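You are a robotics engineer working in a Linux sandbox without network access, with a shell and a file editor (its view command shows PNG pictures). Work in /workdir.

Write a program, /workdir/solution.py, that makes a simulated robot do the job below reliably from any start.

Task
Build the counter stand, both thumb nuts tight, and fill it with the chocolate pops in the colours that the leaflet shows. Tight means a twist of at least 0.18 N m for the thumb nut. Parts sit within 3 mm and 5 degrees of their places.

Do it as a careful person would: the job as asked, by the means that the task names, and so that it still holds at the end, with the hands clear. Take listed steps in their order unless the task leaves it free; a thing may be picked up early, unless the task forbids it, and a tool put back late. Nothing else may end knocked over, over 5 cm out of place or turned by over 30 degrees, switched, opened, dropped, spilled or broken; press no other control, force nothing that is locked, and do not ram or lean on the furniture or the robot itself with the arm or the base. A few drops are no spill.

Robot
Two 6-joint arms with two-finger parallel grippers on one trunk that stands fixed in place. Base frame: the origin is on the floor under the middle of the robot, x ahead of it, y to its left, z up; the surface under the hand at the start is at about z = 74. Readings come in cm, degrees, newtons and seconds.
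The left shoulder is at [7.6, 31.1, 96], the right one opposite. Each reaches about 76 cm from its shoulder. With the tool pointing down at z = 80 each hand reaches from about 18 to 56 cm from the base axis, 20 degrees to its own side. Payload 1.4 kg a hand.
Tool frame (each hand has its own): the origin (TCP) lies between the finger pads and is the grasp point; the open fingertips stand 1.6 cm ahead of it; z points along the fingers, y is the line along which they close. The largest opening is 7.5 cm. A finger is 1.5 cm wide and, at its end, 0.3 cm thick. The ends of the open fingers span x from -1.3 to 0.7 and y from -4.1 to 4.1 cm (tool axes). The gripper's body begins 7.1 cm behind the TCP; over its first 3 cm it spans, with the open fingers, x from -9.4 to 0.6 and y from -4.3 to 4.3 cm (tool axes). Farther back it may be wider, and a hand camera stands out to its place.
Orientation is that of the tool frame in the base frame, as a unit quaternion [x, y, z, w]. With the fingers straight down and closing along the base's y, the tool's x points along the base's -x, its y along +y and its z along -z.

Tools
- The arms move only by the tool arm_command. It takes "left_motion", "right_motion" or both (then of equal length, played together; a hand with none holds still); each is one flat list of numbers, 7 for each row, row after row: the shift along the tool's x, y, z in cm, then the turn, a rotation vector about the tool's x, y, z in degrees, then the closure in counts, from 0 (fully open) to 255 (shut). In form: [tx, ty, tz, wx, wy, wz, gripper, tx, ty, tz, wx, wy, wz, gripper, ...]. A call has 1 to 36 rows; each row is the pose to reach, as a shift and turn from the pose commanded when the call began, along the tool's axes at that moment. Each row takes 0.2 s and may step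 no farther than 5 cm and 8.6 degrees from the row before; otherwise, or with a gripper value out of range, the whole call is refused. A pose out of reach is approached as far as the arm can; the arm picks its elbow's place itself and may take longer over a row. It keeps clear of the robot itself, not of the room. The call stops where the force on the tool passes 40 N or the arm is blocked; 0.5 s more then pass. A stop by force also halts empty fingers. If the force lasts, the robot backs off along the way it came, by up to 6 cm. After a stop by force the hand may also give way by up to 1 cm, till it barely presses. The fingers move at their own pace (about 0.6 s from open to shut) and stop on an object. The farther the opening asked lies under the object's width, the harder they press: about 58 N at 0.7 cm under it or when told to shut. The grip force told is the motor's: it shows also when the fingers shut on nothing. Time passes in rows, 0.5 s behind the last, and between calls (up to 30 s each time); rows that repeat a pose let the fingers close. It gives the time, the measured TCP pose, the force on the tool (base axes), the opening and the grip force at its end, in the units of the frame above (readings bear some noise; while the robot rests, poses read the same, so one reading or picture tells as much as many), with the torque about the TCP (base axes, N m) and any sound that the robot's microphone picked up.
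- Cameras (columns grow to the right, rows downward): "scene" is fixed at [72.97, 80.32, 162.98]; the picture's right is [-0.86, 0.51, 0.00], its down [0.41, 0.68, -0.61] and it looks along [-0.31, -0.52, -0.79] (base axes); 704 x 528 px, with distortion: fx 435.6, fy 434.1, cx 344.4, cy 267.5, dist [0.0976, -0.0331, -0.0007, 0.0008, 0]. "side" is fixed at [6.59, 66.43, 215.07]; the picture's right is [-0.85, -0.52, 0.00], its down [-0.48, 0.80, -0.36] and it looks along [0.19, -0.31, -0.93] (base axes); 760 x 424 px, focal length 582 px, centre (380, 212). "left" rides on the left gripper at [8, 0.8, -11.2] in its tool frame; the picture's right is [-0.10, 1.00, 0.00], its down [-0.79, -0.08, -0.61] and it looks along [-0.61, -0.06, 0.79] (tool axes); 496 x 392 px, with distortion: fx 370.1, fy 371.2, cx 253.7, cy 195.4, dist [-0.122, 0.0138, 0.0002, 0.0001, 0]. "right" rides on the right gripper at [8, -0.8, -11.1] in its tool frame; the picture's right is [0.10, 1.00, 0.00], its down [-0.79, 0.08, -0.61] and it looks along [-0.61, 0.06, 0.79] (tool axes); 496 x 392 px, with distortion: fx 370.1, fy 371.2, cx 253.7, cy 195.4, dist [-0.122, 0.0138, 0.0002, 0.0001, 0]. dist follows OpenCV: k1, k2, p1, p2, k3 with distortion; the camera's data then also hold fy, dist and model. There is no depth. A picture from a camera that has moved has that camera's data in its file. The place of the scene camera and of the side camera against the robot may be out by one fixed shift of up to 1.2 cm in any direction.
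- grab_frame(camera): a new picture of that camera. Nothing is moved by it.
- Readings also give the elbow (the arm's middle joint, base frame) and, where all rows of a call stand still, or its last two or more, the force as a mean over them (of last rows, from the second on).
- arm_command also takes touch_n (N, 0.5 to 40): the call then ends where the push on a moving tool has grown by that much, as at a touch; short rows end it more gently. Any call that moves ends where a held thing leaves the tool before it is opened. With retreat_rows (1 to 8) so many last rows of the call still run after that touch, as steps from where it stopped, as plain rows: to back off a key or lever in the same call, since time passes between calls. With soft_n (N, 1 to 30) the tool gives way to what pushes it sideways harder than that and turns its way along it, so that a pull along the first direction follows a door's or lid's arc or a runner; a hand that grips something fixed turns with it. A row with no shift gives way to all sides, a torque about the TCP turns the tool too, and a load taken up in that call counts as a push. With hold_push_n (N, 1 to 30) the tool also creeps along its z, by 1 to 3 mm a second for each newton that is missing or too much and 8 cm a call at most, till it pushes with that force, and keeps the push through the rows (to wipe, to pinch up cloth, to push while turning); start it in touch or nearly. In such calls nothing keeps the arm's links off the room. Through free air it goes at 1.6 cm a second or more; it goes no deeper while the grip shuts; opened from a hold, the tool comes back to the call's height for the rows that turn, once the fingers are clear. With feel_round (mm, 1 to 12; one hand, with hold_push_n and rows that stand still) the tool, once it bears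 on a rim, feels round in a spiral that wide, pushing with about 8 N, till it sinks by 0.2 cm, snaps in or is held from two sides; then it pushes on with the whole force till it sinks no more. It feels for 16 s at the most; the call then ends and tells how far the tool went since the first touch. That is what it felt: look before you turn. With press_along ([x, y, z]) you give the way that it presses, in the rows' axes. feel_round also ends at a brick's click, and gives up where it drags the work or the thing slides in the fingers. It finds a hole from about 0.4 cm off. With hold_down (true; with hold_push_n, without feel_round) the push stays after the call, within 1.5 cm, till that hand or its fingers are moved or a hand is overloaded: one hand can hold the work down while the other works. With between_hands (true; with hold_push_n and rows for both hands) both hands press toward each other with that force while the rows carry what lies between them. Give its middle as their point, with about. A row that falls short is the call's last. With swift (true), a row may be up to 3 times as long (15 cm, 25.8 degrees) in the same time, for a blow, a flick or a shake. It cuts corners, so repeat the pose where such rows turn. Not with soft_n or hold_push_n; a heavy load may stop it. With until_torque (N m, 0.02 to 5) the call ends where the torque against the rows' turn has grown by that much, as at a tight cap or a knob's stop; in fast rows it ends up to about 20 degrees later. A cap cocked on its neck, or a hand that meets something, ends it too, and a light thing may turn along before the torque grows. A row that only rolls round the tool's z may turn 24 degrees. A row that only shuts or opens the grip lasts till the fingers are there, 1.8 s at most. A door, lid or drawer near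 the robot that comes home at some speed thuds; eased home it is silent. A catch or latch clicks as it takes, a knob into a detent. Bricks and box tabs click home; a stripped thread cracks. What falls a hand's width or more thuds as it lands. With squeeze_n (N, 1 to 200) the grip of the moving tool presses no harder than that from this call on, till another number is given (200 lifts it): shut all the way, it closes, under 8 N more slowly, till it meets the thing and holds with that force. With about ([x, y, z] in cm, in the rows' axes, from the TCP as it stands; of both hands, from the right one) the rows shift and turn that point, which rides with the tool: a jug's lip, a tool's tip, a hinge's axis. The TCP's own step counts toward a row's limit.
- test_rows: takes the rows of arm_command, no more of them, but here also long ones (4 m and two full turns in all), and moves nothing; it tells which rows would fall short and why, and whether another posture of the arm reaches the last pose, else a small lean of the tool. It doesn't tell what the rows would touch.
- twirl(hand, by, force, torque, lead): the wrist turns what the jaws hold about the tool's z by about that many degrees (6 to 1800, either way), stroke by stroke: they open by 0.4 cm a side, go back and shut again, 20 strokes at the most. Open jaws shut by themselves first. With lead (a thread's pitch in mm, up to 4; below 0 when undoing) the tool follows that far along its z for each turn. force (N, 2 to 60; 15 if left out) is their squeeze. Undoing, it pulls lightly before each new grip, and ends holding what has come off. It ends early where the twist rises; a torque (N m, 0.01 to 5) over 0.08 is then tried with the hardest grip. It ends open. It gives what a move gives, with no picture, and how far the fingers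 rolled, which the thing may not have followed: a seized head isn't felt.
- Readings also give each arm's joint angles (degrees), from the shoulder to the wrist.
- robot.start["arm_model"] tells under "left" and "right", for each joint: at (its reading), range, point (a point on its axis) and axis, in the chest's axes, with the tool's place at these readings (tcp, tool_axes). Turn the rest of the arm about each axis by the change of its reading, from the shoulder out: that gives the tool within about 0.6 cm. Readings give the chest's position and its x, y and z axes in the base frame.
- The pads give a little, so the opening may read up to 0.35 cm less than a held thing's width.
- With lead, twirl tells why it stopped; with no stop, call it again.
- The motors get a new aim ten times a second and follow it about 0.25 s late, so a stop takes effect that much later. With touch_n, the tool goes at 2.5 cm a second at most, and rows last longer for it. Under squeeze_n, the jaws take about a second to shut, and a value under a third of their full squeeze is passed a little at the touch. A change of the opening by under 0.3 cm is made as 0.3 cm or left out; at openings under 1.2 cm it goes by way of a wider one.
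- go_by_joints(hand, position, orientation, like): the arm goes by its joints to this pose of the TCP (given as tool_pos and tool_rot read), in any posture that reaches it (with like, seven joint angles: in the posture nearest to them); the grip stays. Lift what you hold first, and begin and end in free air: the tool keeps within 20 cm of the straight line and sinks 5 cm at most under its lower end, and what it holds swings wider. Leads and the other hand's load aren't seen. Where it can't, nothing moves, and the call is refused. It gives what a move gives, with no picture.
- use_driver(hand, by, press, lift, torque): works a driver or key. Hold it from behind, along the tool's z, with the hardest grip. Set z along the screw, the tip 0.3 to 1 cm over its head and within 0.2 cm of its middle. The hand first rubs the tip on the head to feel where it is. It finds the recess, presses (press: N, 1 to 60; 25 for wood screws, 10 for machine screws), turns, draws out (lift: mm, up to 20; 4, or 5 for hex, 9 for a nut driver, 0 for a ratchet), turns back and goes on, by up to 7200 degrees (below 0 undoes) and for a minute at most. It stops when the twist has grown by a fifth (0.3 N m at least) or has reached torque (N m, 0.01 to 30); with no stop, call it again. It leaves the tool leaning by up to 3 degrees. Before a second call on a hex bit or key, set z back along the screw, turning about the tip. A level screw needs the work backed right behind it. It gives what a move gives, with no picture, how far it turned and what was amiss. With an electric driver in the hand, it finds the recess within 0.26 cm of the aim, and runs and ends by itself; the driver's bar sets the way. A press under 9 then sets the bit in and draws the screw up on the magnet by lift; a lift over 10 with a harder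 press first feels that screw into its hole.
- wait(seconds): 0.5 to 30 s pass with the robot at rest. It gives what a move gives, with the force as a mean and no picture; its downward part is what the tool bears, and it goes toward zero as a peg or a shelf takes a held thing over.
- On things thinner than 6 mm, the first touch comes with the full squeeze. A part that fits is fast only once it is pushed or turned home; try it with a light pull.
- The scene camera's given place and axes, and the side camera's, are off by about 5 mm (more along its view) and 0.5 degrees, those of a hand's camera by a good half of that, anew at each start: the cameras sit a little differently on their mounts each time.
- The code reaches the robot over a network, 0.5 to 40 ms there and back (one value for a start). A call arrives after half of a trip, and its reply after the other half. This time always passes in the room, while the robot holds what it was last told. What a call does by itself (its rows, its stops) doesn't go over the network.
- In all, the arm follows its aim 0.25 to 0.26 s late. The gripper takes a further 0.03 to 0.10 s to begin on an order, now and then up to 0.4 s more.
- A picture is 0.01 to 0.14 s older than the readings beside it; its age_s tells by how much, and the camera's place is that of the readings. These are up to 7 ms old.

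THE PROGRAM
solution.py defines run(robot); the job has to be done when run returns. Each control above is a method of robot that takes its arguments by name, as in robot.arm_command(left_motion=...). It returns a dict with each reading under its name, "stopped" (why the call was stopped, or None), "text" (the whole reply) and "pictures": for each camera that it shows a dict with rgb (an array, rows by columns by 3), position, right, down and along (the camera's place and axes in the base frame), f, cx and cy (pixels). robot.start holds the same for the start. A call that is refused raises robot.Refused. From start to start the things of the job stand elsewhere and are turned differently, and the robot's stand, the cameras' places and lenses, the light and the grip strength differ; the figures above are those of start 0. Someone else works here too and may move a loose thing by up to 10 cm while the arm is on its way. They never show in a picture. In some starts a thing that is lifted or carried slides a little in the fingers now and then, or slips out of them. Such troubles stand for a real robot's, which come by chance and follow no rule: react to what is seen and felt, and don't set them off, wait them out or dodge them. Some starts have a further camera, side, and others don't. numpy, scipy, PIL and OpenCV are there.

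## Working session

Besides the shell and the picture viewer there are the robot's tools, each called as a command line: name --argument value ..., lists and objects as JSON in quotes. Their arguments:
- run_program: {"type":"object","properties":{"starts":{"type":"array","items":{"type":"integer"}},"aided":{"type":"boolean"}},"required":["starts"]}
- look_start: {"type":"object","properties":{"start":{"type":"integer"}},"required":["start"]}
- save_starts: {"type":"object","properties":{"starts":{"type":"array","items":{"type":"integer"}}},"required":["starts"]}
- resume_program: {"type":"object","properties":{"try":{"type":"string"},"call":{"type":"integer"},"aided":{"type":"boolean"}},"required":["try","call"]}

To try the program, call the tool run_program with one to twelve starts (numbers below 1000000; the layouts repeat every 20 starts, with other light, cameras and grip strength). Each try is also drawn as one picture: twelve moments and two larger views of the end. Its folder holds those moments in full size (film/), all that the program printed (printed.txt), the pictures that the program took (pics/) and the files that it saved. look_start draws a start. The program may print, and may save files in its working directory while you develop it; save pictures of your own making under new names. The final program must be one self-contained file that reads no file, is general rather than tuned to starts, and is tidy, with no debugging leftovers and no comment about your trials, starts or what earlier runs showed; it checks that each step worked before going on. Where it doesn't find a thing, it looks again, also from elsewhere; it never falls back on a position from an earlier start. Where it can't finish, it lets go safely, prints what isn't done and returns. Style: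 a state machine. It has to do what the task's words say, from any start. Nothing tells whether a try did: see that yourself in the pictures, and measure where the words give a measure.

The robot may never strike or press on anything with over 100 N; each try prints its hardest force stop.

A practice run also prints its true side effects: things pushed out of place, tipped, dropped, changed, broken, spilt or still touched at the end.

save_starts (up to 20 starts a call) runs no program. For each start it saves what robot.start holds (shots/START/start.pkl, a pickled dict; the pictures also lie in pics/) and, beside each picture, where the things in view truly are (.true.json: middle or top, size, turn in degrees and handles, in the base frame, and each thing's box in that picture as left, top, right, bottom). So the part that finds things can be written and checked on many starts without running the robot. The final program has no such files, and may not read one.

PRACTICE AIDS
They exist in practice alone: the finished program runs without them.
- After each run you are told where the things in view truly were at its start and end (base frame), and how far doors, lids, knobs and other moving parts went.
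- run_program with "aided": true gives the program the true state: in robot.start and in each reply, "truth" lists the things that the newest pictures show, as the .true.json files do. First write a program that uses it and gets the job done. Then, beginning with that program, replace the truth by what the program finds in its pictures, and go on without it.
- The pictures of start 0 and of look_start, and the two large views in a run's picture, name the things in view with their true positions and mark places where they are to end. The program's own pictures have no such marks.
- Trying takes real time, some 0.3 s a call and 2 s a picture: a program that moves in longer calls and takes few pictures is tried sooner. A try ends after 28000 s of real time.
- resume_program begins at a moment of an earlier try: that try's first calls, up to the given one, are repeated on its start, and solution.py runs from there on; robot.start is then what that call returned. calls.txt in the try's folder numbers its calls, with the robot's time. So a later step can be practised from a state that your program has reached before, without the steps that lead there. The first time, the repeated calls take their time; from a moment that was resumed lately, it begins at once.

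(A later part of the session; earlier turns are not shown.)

```bash
cd /workdir; sed -n 60,80p src/p2.py; cat src/p3.py
```

```text
def finger_corners(side, gap):
    """A finger as three convex pieces, from its tip backward, in the tool's frame."""
    cuts = [(1.6, -0.57, 0.67, 0.28), (-1.4, -2.84, 0.78, 0.72), (-3.0, -4.1, 0.7, 1.3),
            (-5.4, -10.3, 0.7, 2.4), (-7.1, -10.3, 0.7, 2.4)]
    rings = [grid([back, front], [side * gap / 2, side * (gap / 2 + thick)], [z]) for z, back, front, thick in cuts]
    return [np.vstack(rings[:2]), np.vstack(rings[1:3]), np.vstack(rings[2:])]


FINGERTIP_SHAPE = [Piece(finger_corners(side, 7.62)[0], 0, 'dark', None, 0.15) for side in (1, -1)]


def outline(piece, T, eye):
    """Points on the outline of a piece as seen from the eye, and the outward normals there."""
    corners = apply(T, piece.corners)
    view = along(eye, corners.mean(0) - eye)
    local = apply(inv(view), corners)
    if len(corners) == 1:
        count = int(2 * np.pi * piece.radius / piece.spacing)
        lean = min(piece.radius / local[0, 2], 0.9)

# ------------------------------------------------------------------------------ finding things

class Overhead:
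    """A grid over a part of the table, onto which pictures are laid as if seen from above."""

    def __init__(self, low, high, step=0.4):
        self.x, self.y, self.step = np.arange(low[0], high[0], step), np.arange(low[1], high[1], step), step

    @classmethod
    def around(cls, point, radius, step=0.4):
        return cls(point[:2] - radius, point[:2] + radius, step)

    def points(self, height):
        return vec(self.x[:, None], self.y, TABLE + height)

    def lay(self, pictures, paint, height):
        """The mean of paint(picture) in the plane at that height, and how much each cell was seen."""
        points = self.points(height).astype(np.float32)
        total, seen = 0, np.zeros(points.shape[:2], np.float32)
        for picture in pictures:
            local = (points - picture.eye.astype(np.float32)) @ picture.camera[:3, :3].astype(np.float32)
            inside = (np.abs(local[..., :2]) < 0.85 * local[..., 2:]).all(-1) & (local[..., 2] < 80)
            uv, weight = np.full(seen.shape + (2,), -9, np.float32), np.zeros_like(seen)
            uv[inside] = picture.lens.project(local[inside])
            weight[inside] = np.minimum(40 / norm(local[inside]), 1.3) ** 2
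            weight *= cv2.remap(picture.clear, uv, None, cv2.INTER_NEAREST)
            total = total + np.atleast_3d(cv2.remap(paint(picture), uv, None, cv2.INTER_LINEAR)) * weight[..., None]
            seen += weight
        return total / (seen[..., None] + 1e-3), seen

    def stencil(self, pattern, size, yaw=0.0):
        """A pattern(x, y) on cells of this grid, turned by yaw."""
        steps = np.arange(-int(size / self.step), int(size / self.step) + 1) * self.step
        local = vec(steps[:, None], steps, 0) @ rot(yaw * EZ)
        return pattern(local[..., 0], local[..., 1]).astype(np.float32)

    def match(self, evidence, pattern, size, yaws):
        """Where a pattern of ones and minus ones fits evidence between -1 and 1 best, and how well."""
        best = (-1, None)
        for yaw in yaws:
            stencil = self.stencil(pattern, size, yaw)
            for sign in (1, -1):
                stencil[sign * stencil > 0] /= 2 * (sign * stencil > 0).sum()
            scores = cv2.filter2D(evidence.astype(np.float32), -1, stencil, borderType=cv2.BORDER_CONSTANT)
            i, j = np.unravel_index(scores.argmax(), scores.shape)
            best = max(best, (scores[i, j], flat(self.x[i], self.y[j], yaw)), key=lambda found: found[0])
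        return best


def rectangle(half_x, half_y, rim=1.6):
    def pattern(x, y):
        out = np.maximum(np.abs(x) - half_x, np.abs(y) - half_y)
        return 1.0 * (out < -0.2) - ((out > 0.4) & (out < rim))
    return pattern


def woodwork(picture):
    return np.maximum(picture.colour('wood'), picture.colour('brass'))


def match_stand(pictures, view, yaws=np.arange(-90, 90, 4)):
    """The pose of the stand's base, to about a centimetre, and how well it matches."""
    wood, seen = view.lay(pictures, woodwork, BASE_TOP)
    score, T = view.match((2 * wood[..., 0] - 1) * (seen > 0.1), rectangle(7, 15, 2.5), 20, yaws)

    def brass_in_front(T):
        strip = apply(T, grid(np.arange(-6.5, -1.5, 0.3), np.arange(-13, 13, 0.3), [BASE_TOP + SOCKET / 2]))
        return sum(sample(p.colour('brass') * p.free, p.project(strip)).sum() for p in pictures)

    return score, max(T, T @ pose(rot(180 * EZ)), key=brass_in_front)


def aim_at_base(picture, stand, reach=90):
    """The picture's camera, turned so that the base at the given pose covers the wood that it shows."""
    area = np.zeros(np.add(picture.free.shape, 2 * reach), np.float32)
    rim = picture.project(outline(BASE_SHAPE[0], stand, picture.eye)[0])
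    cv2.fillPoly(area, [(rim + reach).astype(np.int32)], 1)
    scores = cv2.matchTemplate(area, (2 * woodwork(picture) - 1) * picture.free, cv2.TM_CCORR)
    right, down = np.degrees((reach - np.array(cv2.minMaxLoc(scores)[3])) / picture.lens.focal)
    return picture.camera @ pose(rot([down, -right, 0]))



def match_box(pictures, view, paint, half_x, half_y, height, count=1):
    """The poses, on the table, of up to count boxes whose top has the given paint."""
    colour, seen = view.lay(pictures, paint, height)
    evidence, found = (2 * colour[..., 0] - 1) * (seen > 0.1), []
    for _ in range(count):
        score, T = view.match(evidence, rectangle(half_x, half_y), half_y + 3, np.arange(-90, 90, 3))
        if score > 0.55:
            found.append(T)
            evidence[(np.abs(apply(inv(T), view.points(0))[..., :2]) < [half_x + 1, half_y + 1]).all(-1)] = -1
    return found


def match_leaflet(pictures, view):
    """The pose of the leaflet, from where its lower edge meets the table, and how well it matches."""
    def edge(x, y):
        page, flank = (x > 0.2) & (np.abs(y) < 20.5), (np.abs(y) > 22) & (np.abs(y) < 29) & (x > -2.5)
        return 1.0 * (page & (x < 1.8)) - ((x < -0.5) & (x > -1.5) & (np.abs(y) < 22) | flank & (x < 1.5))

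    paper, seen = view.lay(pictures, lambda p: p.colour('paper'), 0.3)
    return view.match((2 * paper[..., 0] - 1) * (seen > 0.1), edge, 30, np.arange(-45, 45, 2))


def nearest_views(pictures, point, count=5):
    showing = [p for p in pictures if p.sees(point[None])[0]]
    return sorted(showing, key=lambda p: norm(p.eye - point))[:count]


def agreement(fit):
    """The share of the visible outline of a fitted thing's first piece that was found."""
    agreeing, visible = fit.support[:, 0].sum(0)
    return agreeing / (visible + 4)


def filling(picture, piece, T):
    """The share of a piece's face that has the piece's colour in a picture."""
    centre = apply(T, piece.corners.mean(0))
    face = centre + (outline(piece, T, picture.eye)[0] - centre) * np.array([0.45, 0.75])[:, None, None]
    face = face[picture.sees(face)]
    return sample(picture.colour(piece.colour), picture.project(face)).sum() / (len(face) + 4)


def likeness(pictures, kind, fit):
    """How well outline and colour bear out a fit; pictures in which the thing is covered count less."""
    agreeing, visible = fit.support[:, 0].T
    merits = np.array([filling(p, SHAPES[kind][0], fit.pose) for p in pictures]) * agreeing / (visible + 4)
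    return np.average(merits, weights=(merits + 0.3) * (visible + 1))


DIRECTIONS = unit(RNG.normal(size=(5000, 3)))


def find_stick(pictures, ball, flavour, directions):
    """Of the directions from a ball to the tip of its stick, the one that the pictures bear out best, and how well."""
    steps = np.append(np.linspace(BALL + 0.5, STICK - 0.4, 12), STICK + np.array([0.6, 1.0, 1.4]))
    signs, total, count = np.where(steps < STICK, 1, -1), 0, 0
    for picture in pictures:
        centre = fit_thing([picture], SHAPES[flavour][:1], pose(p=ball), spread([0.01] * 3, [0.2] * 3), 5).pose[:3, 3]
        sight = unit(centre - picture.eye)
        points = centre + directions[:, None] * steps[:, None]
        aside = 0.5 * unit(np.cross(directions, sight))[:, None]
        shown = picture.sees(points) & (norm(np.cross(points - centre, sight)) > BALL + 0.15)
        uv = picture.project(np.array([points, points + aside, points - aside]))
        pale, bright = sample(picture.colour('stick'), uv), sample(picture.tones[..., 2], uv)
        line = pale[0] - np.maximum(pale[1:].min(0), 0.5 * pale[1:].max(0))
        ridge = np.minimum(pale[0], np.abs(bright[0] - bright[1:]).min(0) / 0.15)
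        total = total + (np.maximum(line, 0.7 * ridge) * shown) @ signs
        count = count + shown[:, signs > 0].sum(1)
    scores = total / (0.5 * count + 0.5 * count.max() + 6)
    return directions[scores.argmax()], scores.max()


def fit_pop(pictures, flavour, ball):
    """The pose of a pop that lies or leans about a ball, and whether its stick was made out."""
    stick, score = find_stick(pictures, ball, flavour, lying(np.arange(0, 360, 1.5)))
    if score < 0.65 or ball[2] > TABLE + BALL + 0.5:
        other, other_score = find_stick(pictures, ball, flavour, DIRECTIONS[ball[2] + STICK * DIRECTIONS[:, 2] > TABLE - 0.3])
        if other_score > score + 0.12 or ball[2] > TABLE + BALL + 0.5:
            stick, score = other, other_score
    T = along(ball, -stick)
    return fit_thing(pictures, SHAPES[flavour], T, spread([4] * 3, [0.2] * 3), 4).pose, score > 0.25


# For each small kind: its radius, and the heights at which its middle is looked for.
SMALL = {'pillar': (1.2, (1.5, 2.8, 4.1)), 'nut': (1.4, (1.0, 2.8)),
         **{flavour: (BALL, (1.5, 2.8, 4.1, 6.0, 8.2)) for flavour in FLAVOURS}}
LOOKALIKES = ('pillar', 'milk')


def blobs(pictures, view):
    """Round patches in the colours of the small kinds, as kind and point, the best borne out first."""
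    found = []
    for height in SMALL['milk'][1]:
        kinds = [kind for kind in SMALL if height in SMALL[kind][1] or kind == 'nut' and height == BALL]
        colours, seen = view.lay(pictures, lambda p: np.dstack([p.colour(SHAPES[k][0].colour) for k in kinds]), height)
        for kind, colour in zip(kinds, np.moveaxis(colours, -1, 0)):
            disc = view.stencil(lambda x, y: np.hypot(x, y) < SMALL[kind][0] - 0.2, 4)
            ring = view.stencil(lambda x, y: np.abs(np.hypot(x, y) - SMALL[kind][0] - 1.2) < 0.5, 4)
            score = cv2.filter2D(np.ascontiguousarray(colour), -1, disc / disc.sum() - ring / ring.sum())
            peaks = (score > 0.22) & (score == ndimage.maximum_filter(score, int(2.4 / view.step) | 1))
            ranks = score[peaks] * np.minimum(seen[peaks], 4) ** 0.5 * (1 if height == BALL else 0.7)
            found += [(rank, kind, point) for rank, point in zip(ranks, view.points(height)[peaks])]
    return [blob[1:] for blob in sorted(found, key=lambda blob: -blob[0])]


def first_guesses(kind, point):
    """Poses that a small thing about a point may have, with their doubt and a handicap."""
    if kind in FLAVOURS:
        return [(pose(p=point), spread([0.01] * 3, [0.8, 0.8, 0.25 if point[2] < TABLE + 2 else 0.7]), 0)]
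    radius, half = ROUND[kind]
    floor = TABLE + 2.4 * (point[2] - TABLE > half + 1.4)
    return [(flat(*point[:2], 0, floor + half), spread([0.3, 0.3, 0.01], [0.8, 0.8, 0.25]), 0)] + [
        (along([*point[:2], floor + radius], heading(yaw)), spread([1, 1, 15], [0.8, 0.8, 0.25]), 0.12)
        for yaw in range(0, 180, 30)]


def identify(pictures, kinds, point):
    """Which of the kinds lies about a point, as likeness, kind and pose."""
    options = [(handicap, kind, T, doubt) for kind in kinds for T, doubt, handicap in first_guesses(kind, point)]
    best = (0, None, None)
    for handicap, kind, T, doubt in sorted(options, key=lambda option: option[0]):
        if not handicap or best[0] < 0.5:
            fit = fit_thing(pictures, SHAPES[kind][:1], T, doubt, 12)
            best = max(best, (likeness(pictures, kind, fit) - handicap, kind, fit.pose), key=lambda found: found[0])
    return best


def before_page(eye, point, leaflet):
    """Whether a point, seen from the eye, has the leaflet's drawings behind it."""
    a, b = apply(inv(leaflet @ PAGE), [eye, point])
    _, y, z = a + (b - a) * a[0] / (a[0] - b[0])
    return a[0] < b[0] and abs(y) < 20.5 and 1 < z < 30


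def spot(pictures, view, solids, leaflet):
    """The small things that the pictures show, apart from the solids and from what is drawn on the leaflet."""
    things, bodies = [], []
    for kind, point in blobs(pictures, view):
        if distance(point, solids + bodies) < 0.5:
            continue
        showing = [p for p in nearest_views(pictures, point, 8) if in_sight(p.eye[None], point[None], solids, 0).all()
                   and in_sight(np.array([p.eye, 2 * point - p.eye]), point[None], bodies, 0.3).all()][:5]
        telling = [p for p in showing if not before_page(p.eye, point, leaflet)]
        ball = Piece(np.zeros((1, 3)), 1.2, SHAPES[kind][0].colour, None, 0.3)
        if not telling or np.mean([filling(p, ball, pose(p=point)) for p in telling]) < 0.3:
            continue
        merit, kind, T = identify(showing, LOOKALIKES if kind in LOOKALIKES else [kind], point)
        if merit > 0.3 and distance(T[:3, 3], solids + bodies) > 0.6:
            things.append(Thing(kind, T, merit))
            if kind in FLAVOURS:
                things[-1].pose, things[-1].whole = fit_pop(nearest_views(pictures, T[:3, 3]), kind, T[:3, 3])
            bodies += things[-1].solids[:1]
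    return things



def read_dots(picture, T, dots):
    """The flavours of the dots on a diagram near T, or None if they are not clear."""
    fit = fit_thing([picture], DIAGRAM_SHAPE, T, spread([1] * 3, [0.7] * 3), 20)
    disc = np.vstack([radius * heading(np.arange(0, 360, 30)) for radius in (0.1, 0.2, 0.3)])
    points = apply(fit.pose, dots[:, None] + disc)
    if agreement(fit) < 0.6 or not picture.sees(points).all():
        return None
    paper = np.median(sample(picture.tones, picture.project(apply(fit.pose, grid([-2.9, 2.9], [-3, 0, 3], [0])))), 0)
    red, blue, _ = (sample(picture.tones, picture.project(points)).mean(1) - paper).T
    return [('white' if r < 0.17 else 'ruby' if b > -0.08 else 'milk') for r, b in zip(red, blue)]
```

```bash
cd /workdir; cat src/p4.py
```

```text
# ---------------------------------------------------------------------------- room and clearance

# A box or, if round, a cylinder about z, with half sizes and grown by a radius.
Solid = namedtuple('Solid', 'pose half radius round')
FAR = 3.0


def block(T, half_x, half_y, low, high):
    return Solid(T @ pose(p=[0, 0, (low + high) / 2]), np.array([half_x, half_y, (high - low) / 2]), 0, False)


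def post(T, x, y, radius, low, high):
    return Solid(T @ pose(p=[x, y, (low + high) / 2]), np.array([radius, radius, (high - low) / 2]), 0, True)


def globe(centre, radius):
    return Solid(pose(p=centre), np.zeros(3), radius, False)


def solids_of(kind, T):
    if kind in FLAVOURS:
        return [globe(T[:3, 3], BALL + 0.05), post(T, 0, 0, STICK_RADIUS, -STICK, 0)]
    if kind in ROUND:
        radius, half = ROUND[kind]
        return [post(T, 0, 0, radius, -half, half)]
    if kind == 'shelf':
        return [block(T, 2, 14.8, -0.5, 0.5)] + [post(T, 0, y, 0.7, 0, 0.5 + SOCKET) for y in SHELF_ROW]
    if kind == 'base':
        return ([block(T, 7, 15, 0, BASE_TOP)] + [post(T, -ROW_X, y, 0.7, 0, BASE_TOP + SOCKET) for y in BASE_ROW]
                + [post(T, ROW_X, y, 0.4, 0, ROD_TOP) for y in (ROD_Y, -ROD_Y)])
    if kind == 'leaflet':
        return [block(T @ PAGE @ pose(p=10 * EX), 10, 21.2, -1, 30)]
    if kind == 'rest':
        return [block(T, 0.6, 9.6, 0, 1.2)] + [block(T @ pose(p=y * EY), 2.5, 0.6, 0, 1.2) for y in (9, -9)]
    return [block(T, 4.8, 12.5, 0, 2.6)]


def spheres_of(kind):
    """Spheres that cover a thing while it is carried, in its own frame."""
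    if kind == 'shelf':
        return np.vstack([grid([-1.1, 1.1], np.linspace(-14, 14, 19), [0], [1.1]), vec(0, SHELF_ROW, 1.5, 1.1)])
    if kind in FLAVOURS:
        return np.vstack([[0, 0, 0, BALL], vec(0, 0, np.linspace(-2, 0.3 - STICK, 6), 0.4)])
    return vec(0, 0, [-1.6, 0, 1.6], 1.45) if kind == 'pillar' else vec(0, 0, [0], 1.55)


class Thing:
    """Something on the table, and how well it was made out. A pop is whole if its stick was seen."""

    def __init__(self, kind, T, merit=1.0):
        self.kind, self.pose, self.merit, self.whole = kind, T, merit, True

    @property
    def point(self):
        return self.pose[:3, 3]

    @property
    def solids(self):
        return solids_of(self.kind, self.pose)


def clearance(spheres, solids, floor=TABLE):
    """The least distance, up to FAR, of each set of spheres (..., n, 4) from the solids and the table."""
    rows = spheres.reshape(-1, 4)
    least = np.minimum(rows[:, 2] - rows[:, 3] - floor, FAR)
    low, high = rows[:, :3].T - rows[:, 3] - FAR, rows[:, :3].T + rows[:, 3] + FAR
    lowest, highest = low.min(1, initial=np.inf), high.max(1, initial=-np.inf)
    for solid in solids:
        centre, extent = solid.pose[:3, 3], np.abs(solid.pose[:3, :3]) @ solid.half + solid.radius
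        if (centre + extent < lowest).any() or (centre - extent > highest).any():
            continue
        near = np.flatnonzero(low[2] < centre[2] + extent[2])
        for axis in (1, 0):
            near = near[(low[axis, near] < centre[axis] + extent[axis]) & (high[axis, near] > centre[axis] - extent[axis])]
        local = np.abs((rows[near, :3] - centre) @ solid.pose[:3, :3])
        out = vec(norm(local[:, :2]), local[:, 2]) - solid.half[1:] if solid.round else local - solid.half
        distance = norm(np.maximum(out, 0)) + np.minimum(out.max(1), 0) - solid.radius - rows[near, 3]
        least[near] = np.minimum(least[near], distance)
    return least.reshape(spheres.shape[:-1]).min(-1)


def distance(point, solids):
    return clearance(np.append(point, 0)[None], solids, 0)


def in_sight(eyes, points, solids, spare=0.2):
    """Which eyes (n x 3) have a free line to which points (m x 3)."""
    steps = np.array([0.8, 1.3, 1.9, 2.6, 3.4, 4.3, 5.3, 6.4, 7.6, 9, 10.5, 12, 14, 16, 18, 20, 23, 26])
    lines = eyes[:, None] - points
    probes = points[:, None] + unit(lines)[:, :, None] * np.minimum(steps, norm(lines)[..., None])[..., None]
    return clearance(np.concatenate([probes, np.full(probes.shape[:-1] + (1,), spare)], -1), solids, 0) > 0


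def place_spheres(T, spheres):
    centres = apply(T, spheres[:, :3])
    return np.concatenate([centres, np.broadcast_to(spheres[:, 3:], centres.shape[:-1] + (1,))], -1)


def finger_spheres(gap):
    rows = [(1.44, 0.16, -0.5, 0.52, 3), (0.8, 0.21, -0.95, 0.5, 3), (0, 0.27, -1.5, 0.45, 4),
            (-1, 0.35, -2.2, 0.4, 4), (-2.2, 0.52, -2.9, 0.2, 4), (-3.6, 0.8, -4.6, -0.1, 4), (-5.9, 1.2, -9.2, -0.4, 6)]
    return np.vstack([vec(np.linspace(back, front, count), side * (gap / 2 + radius), z, radius)
                      for z, radius, back, front, count in rows for side in (1, -1)])


PALM_SPHERES = np.vstack([
    grid(np.linspace(-8.3, -0.5, 4), np.linspace(-3.3, 3.3, 4), [-8.2], [1.4]),
    vec(-4.4, 0, [-11, -14, -17], 3.2), [[-8, 0, -10, 2.2]], vec([0.5, 2.2, 3.9, 5.6], 0, -12, 0.9)])
ROBOT_BODY = [block(flat(-2, 0), 18, 46, 6, 16), post(flat(-8, 0), 0, 0, 5, 0, 75), block(flat(-2, 0), 14, 14, 55, 80)]


def hand_spheres(hand, gap):
    camera = np.append(apply(camera_mount(hand), [0, 0, -1]), 1.8)
    return np.vstack([finger_spheres(gap), PALM_SPHERES, camera])


def link_spheres(hand, q):
    """Spheres over the upper arm (the first four), the forearm and the wrist."""
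    frames = joint_frames(hand, q)
    return np.concatenate([
        place_spheres(frames[1], vec(0, 0, [0, 8, 16, 24], 4.8)),
        place_spheres(frames[2], vec([3, 9, 15, 20, 24.5], 0, 6, 4.2)),
        place_spheres(frames[3], vec([4, 7.4, 7.4], 0, [3, 4.5, 0], [3.5, 3.8, 3.5]))], -2)


# ------------------------------------------------------------------------------ driving the arms

OPEN, SHUT, NO_LOAD = 7.5, 0.4, np.zeros((0, 4))
PARKED = {hand: np.array([55.0 * SIDE[hand], -25, 15, 65, 0, 0]) for hand in HANDS}


def closure(gap):
    """The gripper count that leaves this opening."""
    return int(np.clip(round(253 - gap / 0.0301), 0, 255)) if 0 < gap < OPEN else 255 * (gap <= 0)


def straight(A, B, step=0.5):
    """Poses on the straight way from A to B, both included."""
    twist = twist_to(A, B)
    count = int(max(norm(twist[3:]), norm(twist[:3]) / 3) / step) + 2
    return twisted(A, np.linspace(0, 1, count)[:, None] * twist)


def joint_line(stops, step=2.5):
    parts = [np.linspace(a, b, int(np.abs(b - a).max() / step) + 2)[1:] for a, b in zip(stops, stops[1:])]
    return np.vstack([stops[0]] + parts)


def effort(a, b):
    """About how many seconds it takes from one posture to another."""
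    return norm((b - a) * [1.3, 1.2, 1.2, 0.8, 1, 1]) / 45


class Rig:
    """The two arms and their cameras, spoken to in true poses."""

    def __init__(self, robot):
        self.robot, self.reply, self.calibration = robot, robot.start, Calibration()
        self.aim = {hand: self.read_pose(hand) for hand in HANDS}
        self.grip = {hand: closure(self.gap(hand) + 0.1) for hand in HANDS}
        self.load = {hand: NO_LOAD for hand in HANDS}
        self.lenses, self.rested = {}, True

    def read_pose(self, hand):
        return pose(Rotation.from_quat(self.reply[hand + '_tool_rot']).as_matrix(), self.reply[hand + '_tool_pos'])

    def q(self, hand):
        return inverse(hand, self.read_pose(hand))[0]

    def tool(self, hand):
        return self.calibration.tool(hand, self.q(hand))

    def posture(self, hand, T):
        return self.calibration.joints(hand, T)[0]

    def gap(self, hand):
        return self.reply[hand + '_finger_gap']

    def spheres(self, hand, q=None, gap=None, load=None):
        """Spheres over an arm and what it holds; by default as it stands now."""
        q = self.q(hand) if q is None else q
        own = [hand_spheres(hand, self.gap(hand) if gap is None else gap), self.load[hand] if load is None else load]
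        return np.concatenate([link_spheres(hand, q), place_spheres(self.calibration.tool(hand, q), np.vstack(own))], -2)

    def arm_solids(self, hand, spare=1.5):
        """An arm as an obstacle to the other one."""
        coarse = np.vstack([vec([0, -1.5, -2, -7, -2, -7], [0, 0, 3, 3, -3, -3], [0, -3, -7, -7, -7, -7], 3.5),
                            [[-4.4, 0, -13, 4], [8.5, 0, -12, 2], [3.5, 0, -12, 2]], self.load[hand]])
        spheres = np.vstack([link_spheres(hand, self.q(hand)), place_spheres(self.tool(hand), coarse)])
        return [globe(s[:3], s[3] + spare) for s in spheres]

    def room(self, hand, q, solids, gap=None, load=None):
        """The clearance of postures from the solids, the robot's body and the own upper arm."""
        spheres = self.spheres(hand, q, gap, load)
        own = norm(spheres[..., :3, None, :3] - spheres[..., None, 12:, :3]) - 5.5 - spheres[..., None, 12:, 3]
        return np.minimum(clearance(spheres[..., 2:, :], solids + ROBOT_BODY), own.min((-1, -2)))

    def send(self, hand, poses, **options):
        """Plays poses, as the arm reads them, one in each row. Tells whether all were played."""
        for first in range(0, len(poses), 36):
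            batch = poses[first:first + 36]
            steps = inv(self.aim[hand]) @ batch
            rows = np.column_stack([steps[:, :3, 3], rotvec(steps[:, :3, :3]), np.full(len(batch), self.grip[hand])])
            self.reply = self.robot.arm_command(**{hand + '_motion': rows.ravel().tolist()}, **options)
            self.aim[hand], self.rested = batch[-1], False
            if self.reply['stopped']:
                self.aim[hand] = self.read_pose(hand)
                return False
        return True

    def follow(self, hand, path, pace=1.0, **options):
        """Moves through a dense path of postures at a share of the top speed, easing in and out."""
        poses = np.concatenate([self.aim[hand][None], forward(hand, path)])
        twists = twist_to(poses[:-1], poses[1:])
        swings = np.abs(np.diff(inverse(hand, poses)[0][:, :4], axis=0)).max(1)
        spans = np.max([norm(twists[:, 3:]) / 4.6, norm(twists[:, :3]) / 8, swings / 7], 0) + 1e-9
        marks = np.append(0, np.cumsum(spans))
        speed = np.ones(1)
        while len(speed) < 2 or speed.sum() * pace < marks[-1]:
            rows = np.arange(len(speed) + 1)
            speed = np.minimum(1, 0.3 * (1 + np.minimum(rows, rows[::-1])))
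        wanted = np.cumsum(speed) / speed.sum() * marks[-1]
        at = np.minimum(np.searchsorted(marks, wanted) - 1, len(spans) - 1)
        return self.send(hand, twisted(poses[at], twists[at] * ((wanted - marks[at]) / spans[at])[:, None]), **options)

    def resync(self, hand):
        """In free air, takes the arm's aim to be where the arm is."""
        self.aim[hand] = self.read_pose(hand)

    def aimed(self, hand):
        """The true pose that the arm is aiming at."""
        return self.calibration.tool(hand, inverse(hand, self.aim[hand])[0])

    def trace(self, hand, poses, pace=0.4, **options):
        return self.follow(hand, self.calibration.joints(hand, poses)[0], pace, **options)

    def slide(self, hand, T, pace=0.4, **options):
        """Moves the aim in a straight line to the true pose T."""
        return self.trace(hand, straight(self.aimed(hand), T)[1:], pace, **options)

    def settle(self, hand, T, points, tolerance, tries=8):
        """In free air, nudges the arm until the given points of the tool lie as they do at T."""
        for attempt in range(tries + 1):
            now = self.tool(hand)
            miss = norm((apply(now, points) - apply(T, points)) * [1, 1, 0.4]).max()
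            if miss < tolerance or attempt == tries:
                return miss
            self.resync(hand)
            self.slide(hand, twisted(now, twist_to(now, T) * (1 if attempt == 0 else 0.7)), 0.3)

    def set_gap(self, hand, gap, squeeze=200):
        self.grip[hand] = closure(gap)
        self.send(hand, self.aim[hand][None], squeeze_n=squeeze)
        return self.gap(hand)

    def route(self, hand, goal, solids):
        """A dense free path of postures from the present one to the goal, or None."""
        start = self.q(hand)
        ends = self.room(hand, np.array([start, goal]), solids)

        def raised(q):
            T = self.calibration.tool(hand, q)
            inward = unit((shoulder(hand) - T[:3, 3]) * [1, 1, 0])
            shifts = np.array([up * EZ + back * inward for up in (4, 9, 16) for back in (0, 4, 10)])
            options, margin = self.calibration.joints(hand, shifted(T, shifts))
            return [[]] + [[option] for option in options[margin > 0]]

        middles = RNG.uniform([-25, -35, -35, 0, -30, -30], [25, 25, 35, 85, 30, 30], (12, 6))
        middles[:, [0, 5]] += (start + goal)[[0, 5]] / 2
        middles = [[]] + [[q] for q in np.clip(middles, JOINT_LOW + 3, JOINT_HIGH - 3)]
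        routes = [[start] + a + m + b + [goal] for a in raised(start) for m in middles for b in raised(goal)]
        routes.sort(key=lambda stops: sum(effort(a, b) + 0.2 for a, b in zip(stops, stops[1:])))
        tips, known = self.calibration.tool(hand, np.array([start, goal]))[:, :3, 3], {}

        def spare(a, b):
            """The least clearance on a leg, apart from what is owed to the tightness of the ends."""
            key = a.tobytes() + b.tobytes()
            if key not in known:
                path = joint_line([a, b], 1.8)
                room = self.room(hand, path, solids)
                away = norm(self.calibration.tool(hand, path)[:, None, :3, 3] - tips)
                known[key] = room[room < (ends - 0.15 + 0.2 * away).min(1)].min(initial=FAR)
            return known[key]

        for needed in (1.8, 0.7):
            for stops in routes:
                if all(spare(a, b) > needed for a, b in zip(stops, stops[1:])):
                    return joint_line(stops)
        return None

    def reach(self, hand, goal, solids, pace=1.0):
        """Goes to a posture through free air, if there is a way; the other arm makes room if it has to."""
        other = OTHER[hand]
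        blocked = clearance(self.spheres(hand, goal), self.arm_solids(other), 0) < 0.5
        path = None if blocked else self.route(hand, goal, solids + self.arm_solids(other))
        if path is None and not len(self.load[other]) and effort(self.q(other), PARKED[other]) > 0.2:
            if self.go_along(other, self.route(other, PARKED[other], solids + self.arm_solids(hand))):
                path = self.route(hand, goal, solids + self.arm_solids(other))
        return self.go_along(hand, path, pace)

    def travel(self, hand, goal, solids, pace=1.0):
        if not self.reach(hand, goal, solids, pace):
            raise Setback('no free way for the %s arm' % hand)

    def go_along(self, hand, path, pace=1.0):
        if path is None:
            return False
        self.resync(hand)
        if not self.follow(hand, path[1:], pace):
            raise Setback('the %s arm was stopped: %s' % (hand, self.reply['stopped']))
        return True

    def rest(self):
        """Lets the arms come to rest, if they have just moved."""
        if not self.rested:
            self.reply, self.rested = self.robot.wait(seconds=0.5), True

    def picture(self, hand):
        self.rest()
        data = self.robot.grab_frame(camera=hand)['pictures'][hand]
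        lens = self.lenses.setdefault(hand, Lens(data))
        lens.learn_table(data['rgb'])
        q, model = self.q(hand), self.calibration
        picture = Picture(data['rgb'], lens, hand, q, self.gap(hand), model.camera(hand, q), model.camera_doubt(hand, q))
        picture.blockers = self.spheres(OTHER[hand], load=NO_LOAD)
        return picture

    def viewpoints(self, hand, target, near, far, lowest=25, count=3000):
        """Random postures in which the camera has the target in the free top of its picture."""
        rise = np.arcsin(RNG.uniform(np.sin(np.radians(lowest)), 1, count))
        back = heading(RNG.uniform(0, 360, count)) * np.cos(rise)[:, None] + EZ * np.sin(rise)[:, None]
        cameras = along(target + back * RNG.uniform(near, far, (count, 1)), -back, RNG.normal(size=(count, 3)))
        cameras = cameras @ pose(rot(vec(RNG.uniform(-17, -11, count), RNG.uniform(-10, 10, count), 0)))
        q, margin = self.calibration.joints(hand, cameras @ inv(self.calibration.lens(hand)))
        easy = (margin > 4) & (np.abs(q[:, 0]) < 78)
        return q[easy], cameras[easy]
```

```bash
cd /workdir; cat src/p5.py src/p6.py
```

```text
# ------------------------------------------------------------------------------------ planning

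# A place for a thing: its pose there; from how high above it the thing is lowered; the turns about
# its axis with which it may sit there; and how far it must then be turned clockwise in the same grip.
Place = namedtuple('Place', 'pose entry spins turn')
Plan = namedtuple('Plan', 'hand grip width target merit')

ANY_SPIN = np.arange(0, 360, 10.0)
TILTS = np.concatenate([np.arange(-42, 43, 7.0), np.outer([-1, 1], [47, 50, 52, 54, 56, 59, 65]).ravel()])
SPARE_GAP, RELEASE_GAP, BACK_OFF, HOVER = 1.3, 0.8, 4.0, 2.0


def pinches(centres, closings, width, floor, lift, penalty=0.0, pad=(0, 0, 0.7)):
    """Tool poses that pinch at centres along closing directions, at all tilts about these directions.

    The tool rises by up to lift to keep its tips above the floor. Gives poses, widths and penalties.
    """
    centres, y = (np.repeat(v, len(TILTS), 0) for v in np.broadcast_arrays(centres, closings))
    down = unit(y * y[:, 2:] - EZ)
    z = (rot(y * np.resize(TILTS, len(y))[:, None]) @ down[..., None])[..., 0]
    tools = along(centres, z, np.cross(y, z)) @ pose(p=-np.array(pad))
    tips = np.vstack([finger_corners(side, width + SPARE_GAP)[0] for side in (1, -1)])
    rise = np.maximum(floor - apply(tools, tips)[..., 2].min(1), 0) / -down[:, 2]
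    keep = rise <= lift
    return shifted(tools, -down * rise[:, None])[keep], np.full(keep.sum(), width), (penalty + 3 * rise)[keep]


def leaning(directions, angle):
    return np.vstack([unit(directions + sign * np.tan(np.radians(angle)) * EZ) for sign in (1, -1)])


def pop_grips(T):
    ball, axis, around = T[:3, 3], T[:3, 2], heading(ANY_SPIN)
    sets = [pinches(ball, y[np.abs(y @ axis) < 0.66], 2 * BALL, TABLE + 0.3, 0.3, penalty, (0, 0, pad))
            for y, penalty, pad in ((around, 0, 0.7), (leaning(around, 8), 0.5, 0.7), (leaning(around, 15), 6, 1.1))]
    across = unit(np.cross(axis, EZ)) * [[1], [-1]] if abs(axis[2]) < 0.9 else around @ T[:3, :3].T
    for down in (2.8, 3.6, 4.6):
        tools, widths, penalties = pinches(ball - down * axis, across, 2 * STICK_RADIUS, TABLE + 0.25, 0.6, 5 + down)
        free = clearance(place_spheres(tools, finger_spheres(2 * STICK_RADIUS)), [globe(ball, BALL)], 0) > 0.3
        sets.append((tools[free], widths[free], penalties[free]))
    return sets


def shelf_grips(T):
    across = heading(ANY_SPIN) @ T[:3, :3].T
    return [pinches(apply(T, [0, 0, 0.2]), across[[0, 18]], 4.0, max(T[2, 3] - 0.5, TABLE + 0.3), 0.25)] + [
        pinches(apply(T, [0, y, 1.6]), across, 1.4, T[2, 3] + 0.8, 0.4, 12) for y in SHELF_ROW[1:3]]


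def round_grips(T, radius, half):
    axis, across = T[:3, 2], heading(ANY_SPIN) @ T[:3, :3].T
    level, centre = across[np.abs(across[:, 2]) < 0.2], T[:3, 3] + (half / 2 - 0.15) * axis * np.round(axis[2])
    floor = max(T[2, 3] - (half if abs(axis[2]) > 0.5 else radius), TABLE) + 0.28
    return [pinches(centre, level, 2 * radius, floor, 0.55),
            pinches(centre, level, 2 * radius, floor, 0.3, 12, (-0.2, 0, 1.35)),
            pinches(centre, leaning(level, 13), 2 * radius, floor, 0.7, 17, (-0.2, 0, 1.35))]


def grips(thing):
    """The ways to grip a thing: tool poses, gripped widths and penalties."""
    if thing.kind in ROUND:
        sets = round_grips(thing.pose, *ROUND[thing.kind])
    else:
        sets = (shelf_grips if thing.kind == 'shelf' else pop_grips)(thing.pose)
    return [np.concatenate(column) for column in zip(*sets)]


def ease(margin):
    """The merit of a posture with this leeway."""
    return np.where(margin > 1, 10 * np.tanh(margin / 14), -np.inf)


class Planner:
    """Chooses grips, hands and resting places that keep clear of everything."""

    def __init__(self, rig):
        self.rig, self.joints = rig, rig.calibration.joints

    def tightness(self, hand, tools, gap, solids):
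        """The merit of the clearance that the arm has through each row of tool poses."""
        q = self.joints(hand, tools)[0]
        room = np.empty(len(tools))
        for width in np.unique(gap):
            chosen = np.broadcast_to(gap, room.shape) == width
            room[chosen] = self.rig.room(hand, q[chosen], solids, width, NO_LOAD).min(1)
        return np.where(room > 0.2, 12 * np.minimum(room, 0.7), -np.inf)

    def takes(self, hand, thing, solids):
        """The grips with which a hand can take a thing, as its poses in the tool's frame, widths and merits."""
        tools, widths, penalties = grips(thing)
        ways = np.stack([tools, tools @ pose(p=-1.3 * EZ), tools @ pose(p=-2.6 * EZ), tools @ pose(p=-BACK_OFF * EZ),
                         shifted(tools, 2.5 * EZ)], 1)
        merits = ease(self.joints(hand, ways)[1].min(1)) - penalties
        fit = np.isfinite(merits)
        merits[fit] += self.tightness(hand, ways[fit], widths[fit] + SPARE_GAP, solids + thing.solids)
        fit = np.isfinite(merits)
        return inv(tools[fit]) @ thing.pose, widths[fit], merits[fit]

    def puts(self, hand, held, widths, merits, place, solids):
        """The best plan to put a thing at a place, for its poses in the tool's frame; or None."""
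        targets = place.pose @ pose(rot(vec(0, 0, place.spins)))
        tools = (targets[None] @ inv(held)[:, None]).reshape(-1, 4, 4)
        which, spin = np.divmod(np.arange(len(tools)), len(targets))
        within = self.joints(hand, tools)[1] > 1
        tools, which, spin = tools[within], which[within], spin[within]
        ways = [tools, tools @ pose(p=-1.7 * EZ), tools @ pose(p=-3.4 * EZ), shifted(tools, place.entry / 2 * EZ),
                shifted(tools, (place.entry + 2.5) * EZ)]
        ways += [turned(tools, -turn * EZ, place.pose[:3, 3]) for turn in np.arange(20, place.turn + 1, 20)]
        ways = np.stack(ways, 1)
        totals = merits[which] + 1.5 * ease(self.joints(hand, ways)[1].min(1))
        order = np.argsort(-totals + RNG.uniform(0, 2, len(totals)))[:np.isfinite(totals).sum()]
        best = None
        for first in range(0, min(len(order), 3000), 150):
            batch = order[first:first + 150]
            if best and best.merit > totals[batch].max() + 6:
                break
            final = totals[batch] + self.tightness(hand, ways[batch], widths[which[batch]] + RELEASE_GAP, solids)
            k = batch[final.argmax()]
            if final.max() > (best.merit if best else -np.inf):
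                best = Plan(hand, held[which[k]], widths[which[k]], targets[spin[k]], final.max())
        return best

    def direct(self, thing, place, solids, later=()):
        """The best plan to take a thing and put it at a place in one grip; or None."""
        plans = []
        for hand in HANDS:
            held, widths, merits = self.takes(hand, thing, solids + list(later))
            plans.append(len(held) and self.puts(hand, held, widths, merits, place, solids))
        return max(filter(None, plans), key=lambda plan: plan.merit, default=None)

    def can_take(self, thing, solids):
        return any(len(self.takes(hand, thing, solids)[0]) for hand in HANDS)

    def resting_places(self, kind, spots, solids):
        """Random places at which a small thing could be set down with room all round it."""
        for spot in RNG.permutation(spots):
            if kind in FLAVOURS:
                T = along(spot + BALL * EZ, -lying(RNG.uniform(-75, 75)))
            else:
                T = pose(p=spot + ROUND[kind][1] * EZ)
            spheres = place_spheres(T, spheres_of(kind))
            if clearance(spheres, solids, 0) > 2.4 and norm((spots - spheres[-1, :3])[:, :2]).min() < 1.5:
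                yield Place(T, 0.5, ANY_SPIN, 0)

    def relay(self, holds, kind, place, spots, solids, later):
        """The best plan to set a thing down where it can be taken to its place, with the solids that stand later.

        The holds are, by hand, the thing's poses in the tool's frame with widths and merits.
        """
        plans = []
        for tried, rest in enumerate(self.resting_places(kind, spots, solids)):
            if tried > 150 or tried > 25 and sum(plan.merit > 0 for plan in plans) > 5:
                break
            firsts = [self.puts(hand, *(column[np.argsort(-hold[2])[:120]] for column in hold), rest, solids)
                      for hand, hold in holds.items() if len(hold[0])]
            first = max(filter(None, firsts), key=lambda plan: plan.merit, default=None)
            if first:
                second = self.direct(Thing(kind, rest.pose), place, solids, later)
                plans.append(first._replace(merit=0.3 * first.merit + (second.merit if second else -60)))
        return max(plans, key=lambda plan: plan.merit, default=None)

# ------------------------------------------------------------------------------------ the scene

class Scene:
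    """What is known of the table, and the looking that it takes to know it."""

    def __init__(self, rig):
        self.rig, self.calibration = rig, rig.calibration
        self.leaflet, self.fixtures, self.loose, self.spots = None, [], [], np.zeros((0, 3))
        self.mounted = {}
        self.pictures = []

    @property
    def stand(self):
        return self.calibration.stand

    @property
    def built(self):
        """The things that are on the stand."""
        return [Thing(thing.kind, self.stand @ thing.pose) for thing in self.mounted.values()]

    @property
    def stand_shape(self):
        shape, threads = list(BASE_SHAPE), dict(THREADS)
        for slot, thing in self.mounted.items():
            if slot.kind == 'shelf':
                shape += placed(SHELF_SHAPE, thing.pose)
            if slot.kind == 'nut':
                del threads[slot.y]
        return shape + list(threads.values())

    def solids(self, but=None):
        things = self.fixtures + self.built + self.loose
        return solids_of('base', self.stand) + [solid for thing in things if thing is not but for solid in thing.solids]

    def unexplored(self):
        """Solids that fill all the room that things not yet found may take."""
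        low = [block(flat(60, 20), 60, 100, 0, 12)]
        if self.leaflet is not None:
            return low + self.solids() + [block(self.leaflet @ PAGE @ pose(p=30 * EX), 20, 100, -10, 42)]
        front = self.stand[0, 3] + 14 if self.calibration.places else 50
        return low + [block(flat(front, 20) @ PAGE @ pose(p=20 * EX), 20, 100, 0, 32)]

    def look(self, hand, held=(), roughly=False):
        picture = self.rig.picture(hand)
        if self.calibration.places:
            self.register(picture, held, roughly)
        return picture

    def register(self, picture, held=(), roughly=False):
        """Fits a picture to the stand, which also improves the calibration."""
        stand, camera, doubt, free = self.stand, picture.camera, picture.doubt, picture.free
        sigma = np.sqrt(np.diag(doubt))
        reach = 3 + 14 * norm(sigma[:3]) + 28 * norm(sigma[3:])
        unsure = roughly and reach > 22
        if unsure:
            picture.camera = aim_at_base(picture, stand)
        picture.free = picture.apart_from([thing for thing in self.built if thing.kind != 'shelf'] + list(held))
        seen, weight, agree = fit_camera(picture, self.stand_shape, stand, min(reach, 22))
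        picture.free, count, share = free, agree.sum(), agree.sum() / max(len(agree), 1)
        if unsure:
            ends = picture.sees(apply(stand, grid([-5, 0, 5], [-16, 16], [1]))).reshape(3, 2).any(0).all()
            good = ends and count >= 50 and share > 0.6
        else:
            good = count >= 50 and share > 0.45 or len(held) and count >= 12 and share > 0.65
        if not good:
            picture.camera, picture.doubt = camera, doubt
            return False
        picture.on_stand = inv(stand) @ picture.camera
        self.calibration.add_sight(picture.hand, picture.q, seen, weight)
        picture.camera = self.stand @ picture.on_stand
        return True

    def update(self, pictures):
        """Brings the cameras of pictures in line with the latest calibration."""
        for p in pictures:
            if p.on_stand is None:
                p.camera, p.doubt = self.calibration.camera(p.hand, p.q), self.calibration.camera_doubt(p.hand, p.q)
            else:
                p.camera = self.stand @ p.on_stand
        return pictures

    def go_to_best(self, hand, postures, merits, solids):
        """Goes to the best of the postures that is free, if there is one."""
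        ranked = postures[np.argsort(-merits)[:np.isfinite(merits).sum()]][:600]
        return any(self.rig.reach(hand, q, solids) for q in ranked[self.rig.room(hand, ranked, solids) > 1.5][:40:8])

    def look_from(self, hand, postures, merits, solids, roughly=False):
        if not self.go_to_best(hand, postures, merits, solids):
            raise Setback('no place to look from')
        return self.look(hand, roughly=roughly)

    def share_in_view(self, hand, cameras, points):
        """Which points each camera pose would have in the free part of its picture."""
        lens, local = self.rig.lenses[hand], apply(inv(cameras), points)
        free = open_view(lens, hand, round(self.rig.gap(hand), 1))
        return (sample(free, lens.project(local)) > 0.9) & (local[..., 2] > 5)

    def measure_fingers(self, hand):
        """Learns from the open fingertips how the camera sits on the hand."""
        self.rig.set_gap(hand, OPEN)
        picture = self.rig.picture(hand)
        picture.camera, picture.doubt = camera_mount(hand), spread(Calibration.SIGMA[19:])
        picture.free, picture.blockers = np.ones_like(picture.free), picture.blockers[:0]
        seen, weight, agree = fit_camera(picture, FINGERTIP_SHAPE, np.eye(4), 20)
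        if agree.mean() > 0.45:
            weight = weight @ np.linalg.inv(np.eye(6) + spread([0.1] * 3, [0.05] * 3) @ weight)
            self.calibration.finger_sights[hand].append((twist_to(camera_mount(hand), seen), weight))
        self.rig.set_gap(hand, SHUT)

    def base_views(self, hand, T, near):
        """Postures that look at a base at T, with merits for seeing all of it from above."""
        postures, cameras = self.rig.viewpoints(hand, apply(T, 2 * EZ), near, 48, 40)
        whole = self.share_in_view(hand, cameras, apply(T, grid([-9, 0, 9], [-18, -6, 6, 18], [2]))).mean(1)
        return postures, whole + unit(cameras[:, :3, 3] - T[:3, 3])[:, 2]

    def find_stand(self, hands=HANDS):
        """Looks over the table until a picture shows the base well."""
        model = self.calibration
        guess = self.stand if model.places else flat(46, 20)
        for attempt in range(12):
            hand = min(hands, key=lambda h: norm(shoulder(h) - guess[:3, 3]))
            postures, merits = self.base_views(hand, guess, 40)
            merits = 10 * merits - effort(self.rig.q(hand), postures)
            picture = self.look_from(hand, postures, merits, self.unexplored(), True)
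            if picture.on_stand is not None:
                return
            score, T = match_stand([picture], Overhead([15, -50], [85, 90], 0.5))
            if score > 0.6:
                if model.places and T[:3, 0] @ self.stand[:3, 0] < 0:
                    T = T @ pose(rot(180 * EZ))
                turn = (bearing(T[:3, 0]) - model.places[-1][2] + 180) % 360 - 180 if model.places else bearing(T[:3, 0])
                model.new_place(20, np.array([T[0, 3], T[1, 3], turn + (model.places[-1][2] if model.places else 0)]))
                picture.doubt = picture.doubt + spread([0.1, 0.1, 2], [1, 1, 0.1])
                if self.register(picture, roughly=True):
                    return
                del model.places[-1], model.drifts[-1]
            guess = T if score > 0.3 and attempt % 3 != 2 else flat(*RNG.uniform([36, -15], [54, 55]))
        raise Setback('the base of the stand was not found')

    def calibrate(self, hand, count=6):
        """Views of the base from postures that differ widely."""
        for _ in range(count + 6):
            done = [s.q for s in self.calibration.sights if s.hand == hand]
            if len(done) >= count:
                return
            postures, merits = self.base_views(hand, self.stand, 27 if len(done) > 1 else 38)
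            novelty = np.min([norm((postures - q) * [0, 1, 1, 1, 1, 0.6]) for q in done], 0) if done else 0
            merits = novelty - 14 * effort(self.rig.q(hand), postures) + (50 if len(done) > 1 else 200) * merits
            self.pictures.append(self.look_from(hand, postures, merits, self.unexplored(), True))
        raise Setback('the %s camera could not make out the base' % hand)

    def cells(self):
        """Points all over the part of the table that the arms can reach."""
        cells = grid(np.arange(-22, 31, 3), np.arange(-60, 61, 3), [TABLE + 1.5]) + self.stand[:3, 3] * [1, 1, 0]
        return cells[np.min([norm((cells - shoulder(hand))[:, :2]) for hand in HANDS], 0) < 76]

    def sweep(self, cells, times=2):
        """Takes more pictures until the cells have been seen well so many times."""
        def shown(hand, cameras):
            lines = cameras[:, None, :3, 3] - cells
            return self.share_in_view(hand, cameras, cells) & (norm(lines) < 58) & (unit(lines)[..., 2] > 0.55)

        solids = self.unexplored()
        need = times - sum((shown(p.hand, p.camera[None])[0] for p in self.pictures), np.zeros(len(cells)))
        for _ in range(30):
            if (need > 0).mean() < 0.01:
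                return
            options = []
            for hand in HANDS:
                targets = cells[RNG.choice(np.flatnonzero(need > 0), 1500)]
                postures, cameras = self.rig.viewpoints(hand, targets, 30, 50, 40, 1500)
                free = self.rig.room(hand, postures, solids) > 1.5
                gains = shown(hand, cameras[free]) @ np.clip(need, 0, 2)
                options.append((hand, postures[free], gains / (3 + effort(self.rig.q(hand), postures[free]))))
            hand, postures, merits = max(options, key=lambda option: option[2].max(initial=0))
            if merits.max(initial=0) < 0.002 * len(cells):
                return
            self.pictures.append(self.look_from(hand, postures, merits, solids))
            need -= shown(hand, self.pictures[-1].camera[None])[0]

    def close_look(self, points, near, solids, hands=HANDS, facing=EZ, earlier=()):
        """A picture of some points from nearby, from about the facing direction and unlike earlier ones."""
        centre, options = points.mean(0), []
        for hand in hands:
            postures, cameras = self.rig.viewpoints(hand, centre, near, 50, 15)
            eyes = cameras[:, :3, 3]
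            shown = self.share_in_view(hand, cameras, points) & in_sight(eyes, points, solids)
            novelty = np.min([np.minimum(angle_between(eyes - centre, p.eye - centre), 40) for p in earlier] or [0], 0)
            merits = (60 * shown.mean(1) - norm(eyes - centre) - angle_between(eyes - centre, facing) / 4 + novelty / 2
                      - 2 * effort(self.rig.q(hand), postures))
            options.append((hand, postures, np.where(self.rig.room(hand, postures, self.unexplored()) > 1.5, merits, -np.inf)))
        return self.look_from(*max(options, key=lambda option: option[2].max(initial=-np.inf)), self.unexplored())

    def find_fixtures(self, view):
        """The leaflet and the drying blocks."""
        pictures = self.pictures
        score, T = match_leaflet(pictures, view)
        if score < 0.5:
            raise Setback('the leaflet was not found')
        showing = nearest_views(pictures, apply(T, 15 * EY), 3) + nearest_views(pictures, apply(T, -15 * EY), 3)
        self.leaflet = fit_thing(showing, SHAPES['leaflet'], T, spread([0.1, 0.1, 2], [1, 1, 0.1]), 12).pose
        self.fixtures = [Thing('leaflet', self.leaflet)] + [thing for thing in self.fixtures if thing.kind == 'rest']
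        for T in match_box(pictures, view, lambda p: p.colour('paper'), 4.8, 12.5, 2.6, 3):
            fit = fit_thing(nearest_views(pictures, T[:3, 3]), SHAPES['block'], T, spread([0.1, 0.1, 3], [0.8, 0.8, 0.1]), 10)
            if agreement(fit) > 0.4:
                self.fixtures.append(Thing('block', fit.pose))

    def find_shelf(self, view):
        """The loose shelf, and the rest on which it lies."""
        for T in match_box(self.pictures, view, woodwork, 2, 14.8, 2.2, 2):
            if distance(apply(T, EZ), solids_of('base', self.stand)) > 0:
                fit = fit_thing(nearest_views(self.pictures, T[:3, 3]), SHELF_SHAPE, shifted(T, 1.7 * EZ),
                                spread([2, 6, 3], [0.8, 0.8, 0.5]), 10)
                if agreement(fit) > 0.3:
                    self.loose.append(Thing('shelf', fit.pose))
                    if not any(thing.kind == 'rest' for thing in self.fixtures):
                        self.fixtures.append(Thing('rest', flat(*fit.pose[:2, 3], bearing(fit.pose[:3, 0]))))
                    return

    def take_stock(self):
        """Makes out everything that lies about from the pictures, and looks closer at what is doubtful."""
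        view, self.loose = Overhead(self.stand[:2, 3] - [26, 64], self.stand[:2, 3] + [34, 64]), []
        self.update(self.pictures)
        self.find_fixtures(view)
        if not any(thing.kind == 'shelf' for thing in self.built):
            self.find_shelf(view)
        large = self.solids()
        small = spot(self.pictures, view, large, self.leaflet)
        doubtful = [thing for thing in small if thing.merit < 0.5 or not thing.whole or thing.point[2] > TABLE + 3]
        for thing in doubtful:
            for _ in range(2):
                around = thing.point + 5 * heading(np.arange(0, 360, 60)) * (thing.kind in FLAVOURS) + EZ
                self.pictures.append(self.close_look(around, 22, large, earlier=self.pictures[-1:]))
        self.loose += spot(self.update(self.pictures), view, large, self.leaflet) if doubtful else small
        table, seen = view.lay(self.pictures, lambda p: p.colour('table'), 0)
        bare = ndimage.distance_transform_edt((table[..., 0] > 0.45) & (seen > 0.1)) * view.step > 2.5
        self.spots = view.points(0)[::3, ::3][bare[::3, ::3]]

    def read_leaflet(self):
        """The flavours that the leaflet's view from above shows, for the shelf's sockets and then the base's."""
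        dots = DIAGRAM_SCALE * np.vstack([vec(ROW_X, SHELF_ROW, 0), vec(-ROW_X, BASE_ROW, 0)])
        T, pictures, readings = self.leaflet @ DIAGRAM, [], []
        for _ in range(5):
            frame = apply(T, grid([-3.5, 3.5], [-6, 0, 6], [0.5]))
            pictures.append(self.close_look(frame, 20, self.solids(), facing=T[:3, 2], earlier=pictures))
            readings.append(read_dots(pictures[-1], T, dots))
            if readings[-1] and readings.count(readings[-1]) > 1:
                return readings[-1]
        raise Setback('the leaflet could not be read')
```

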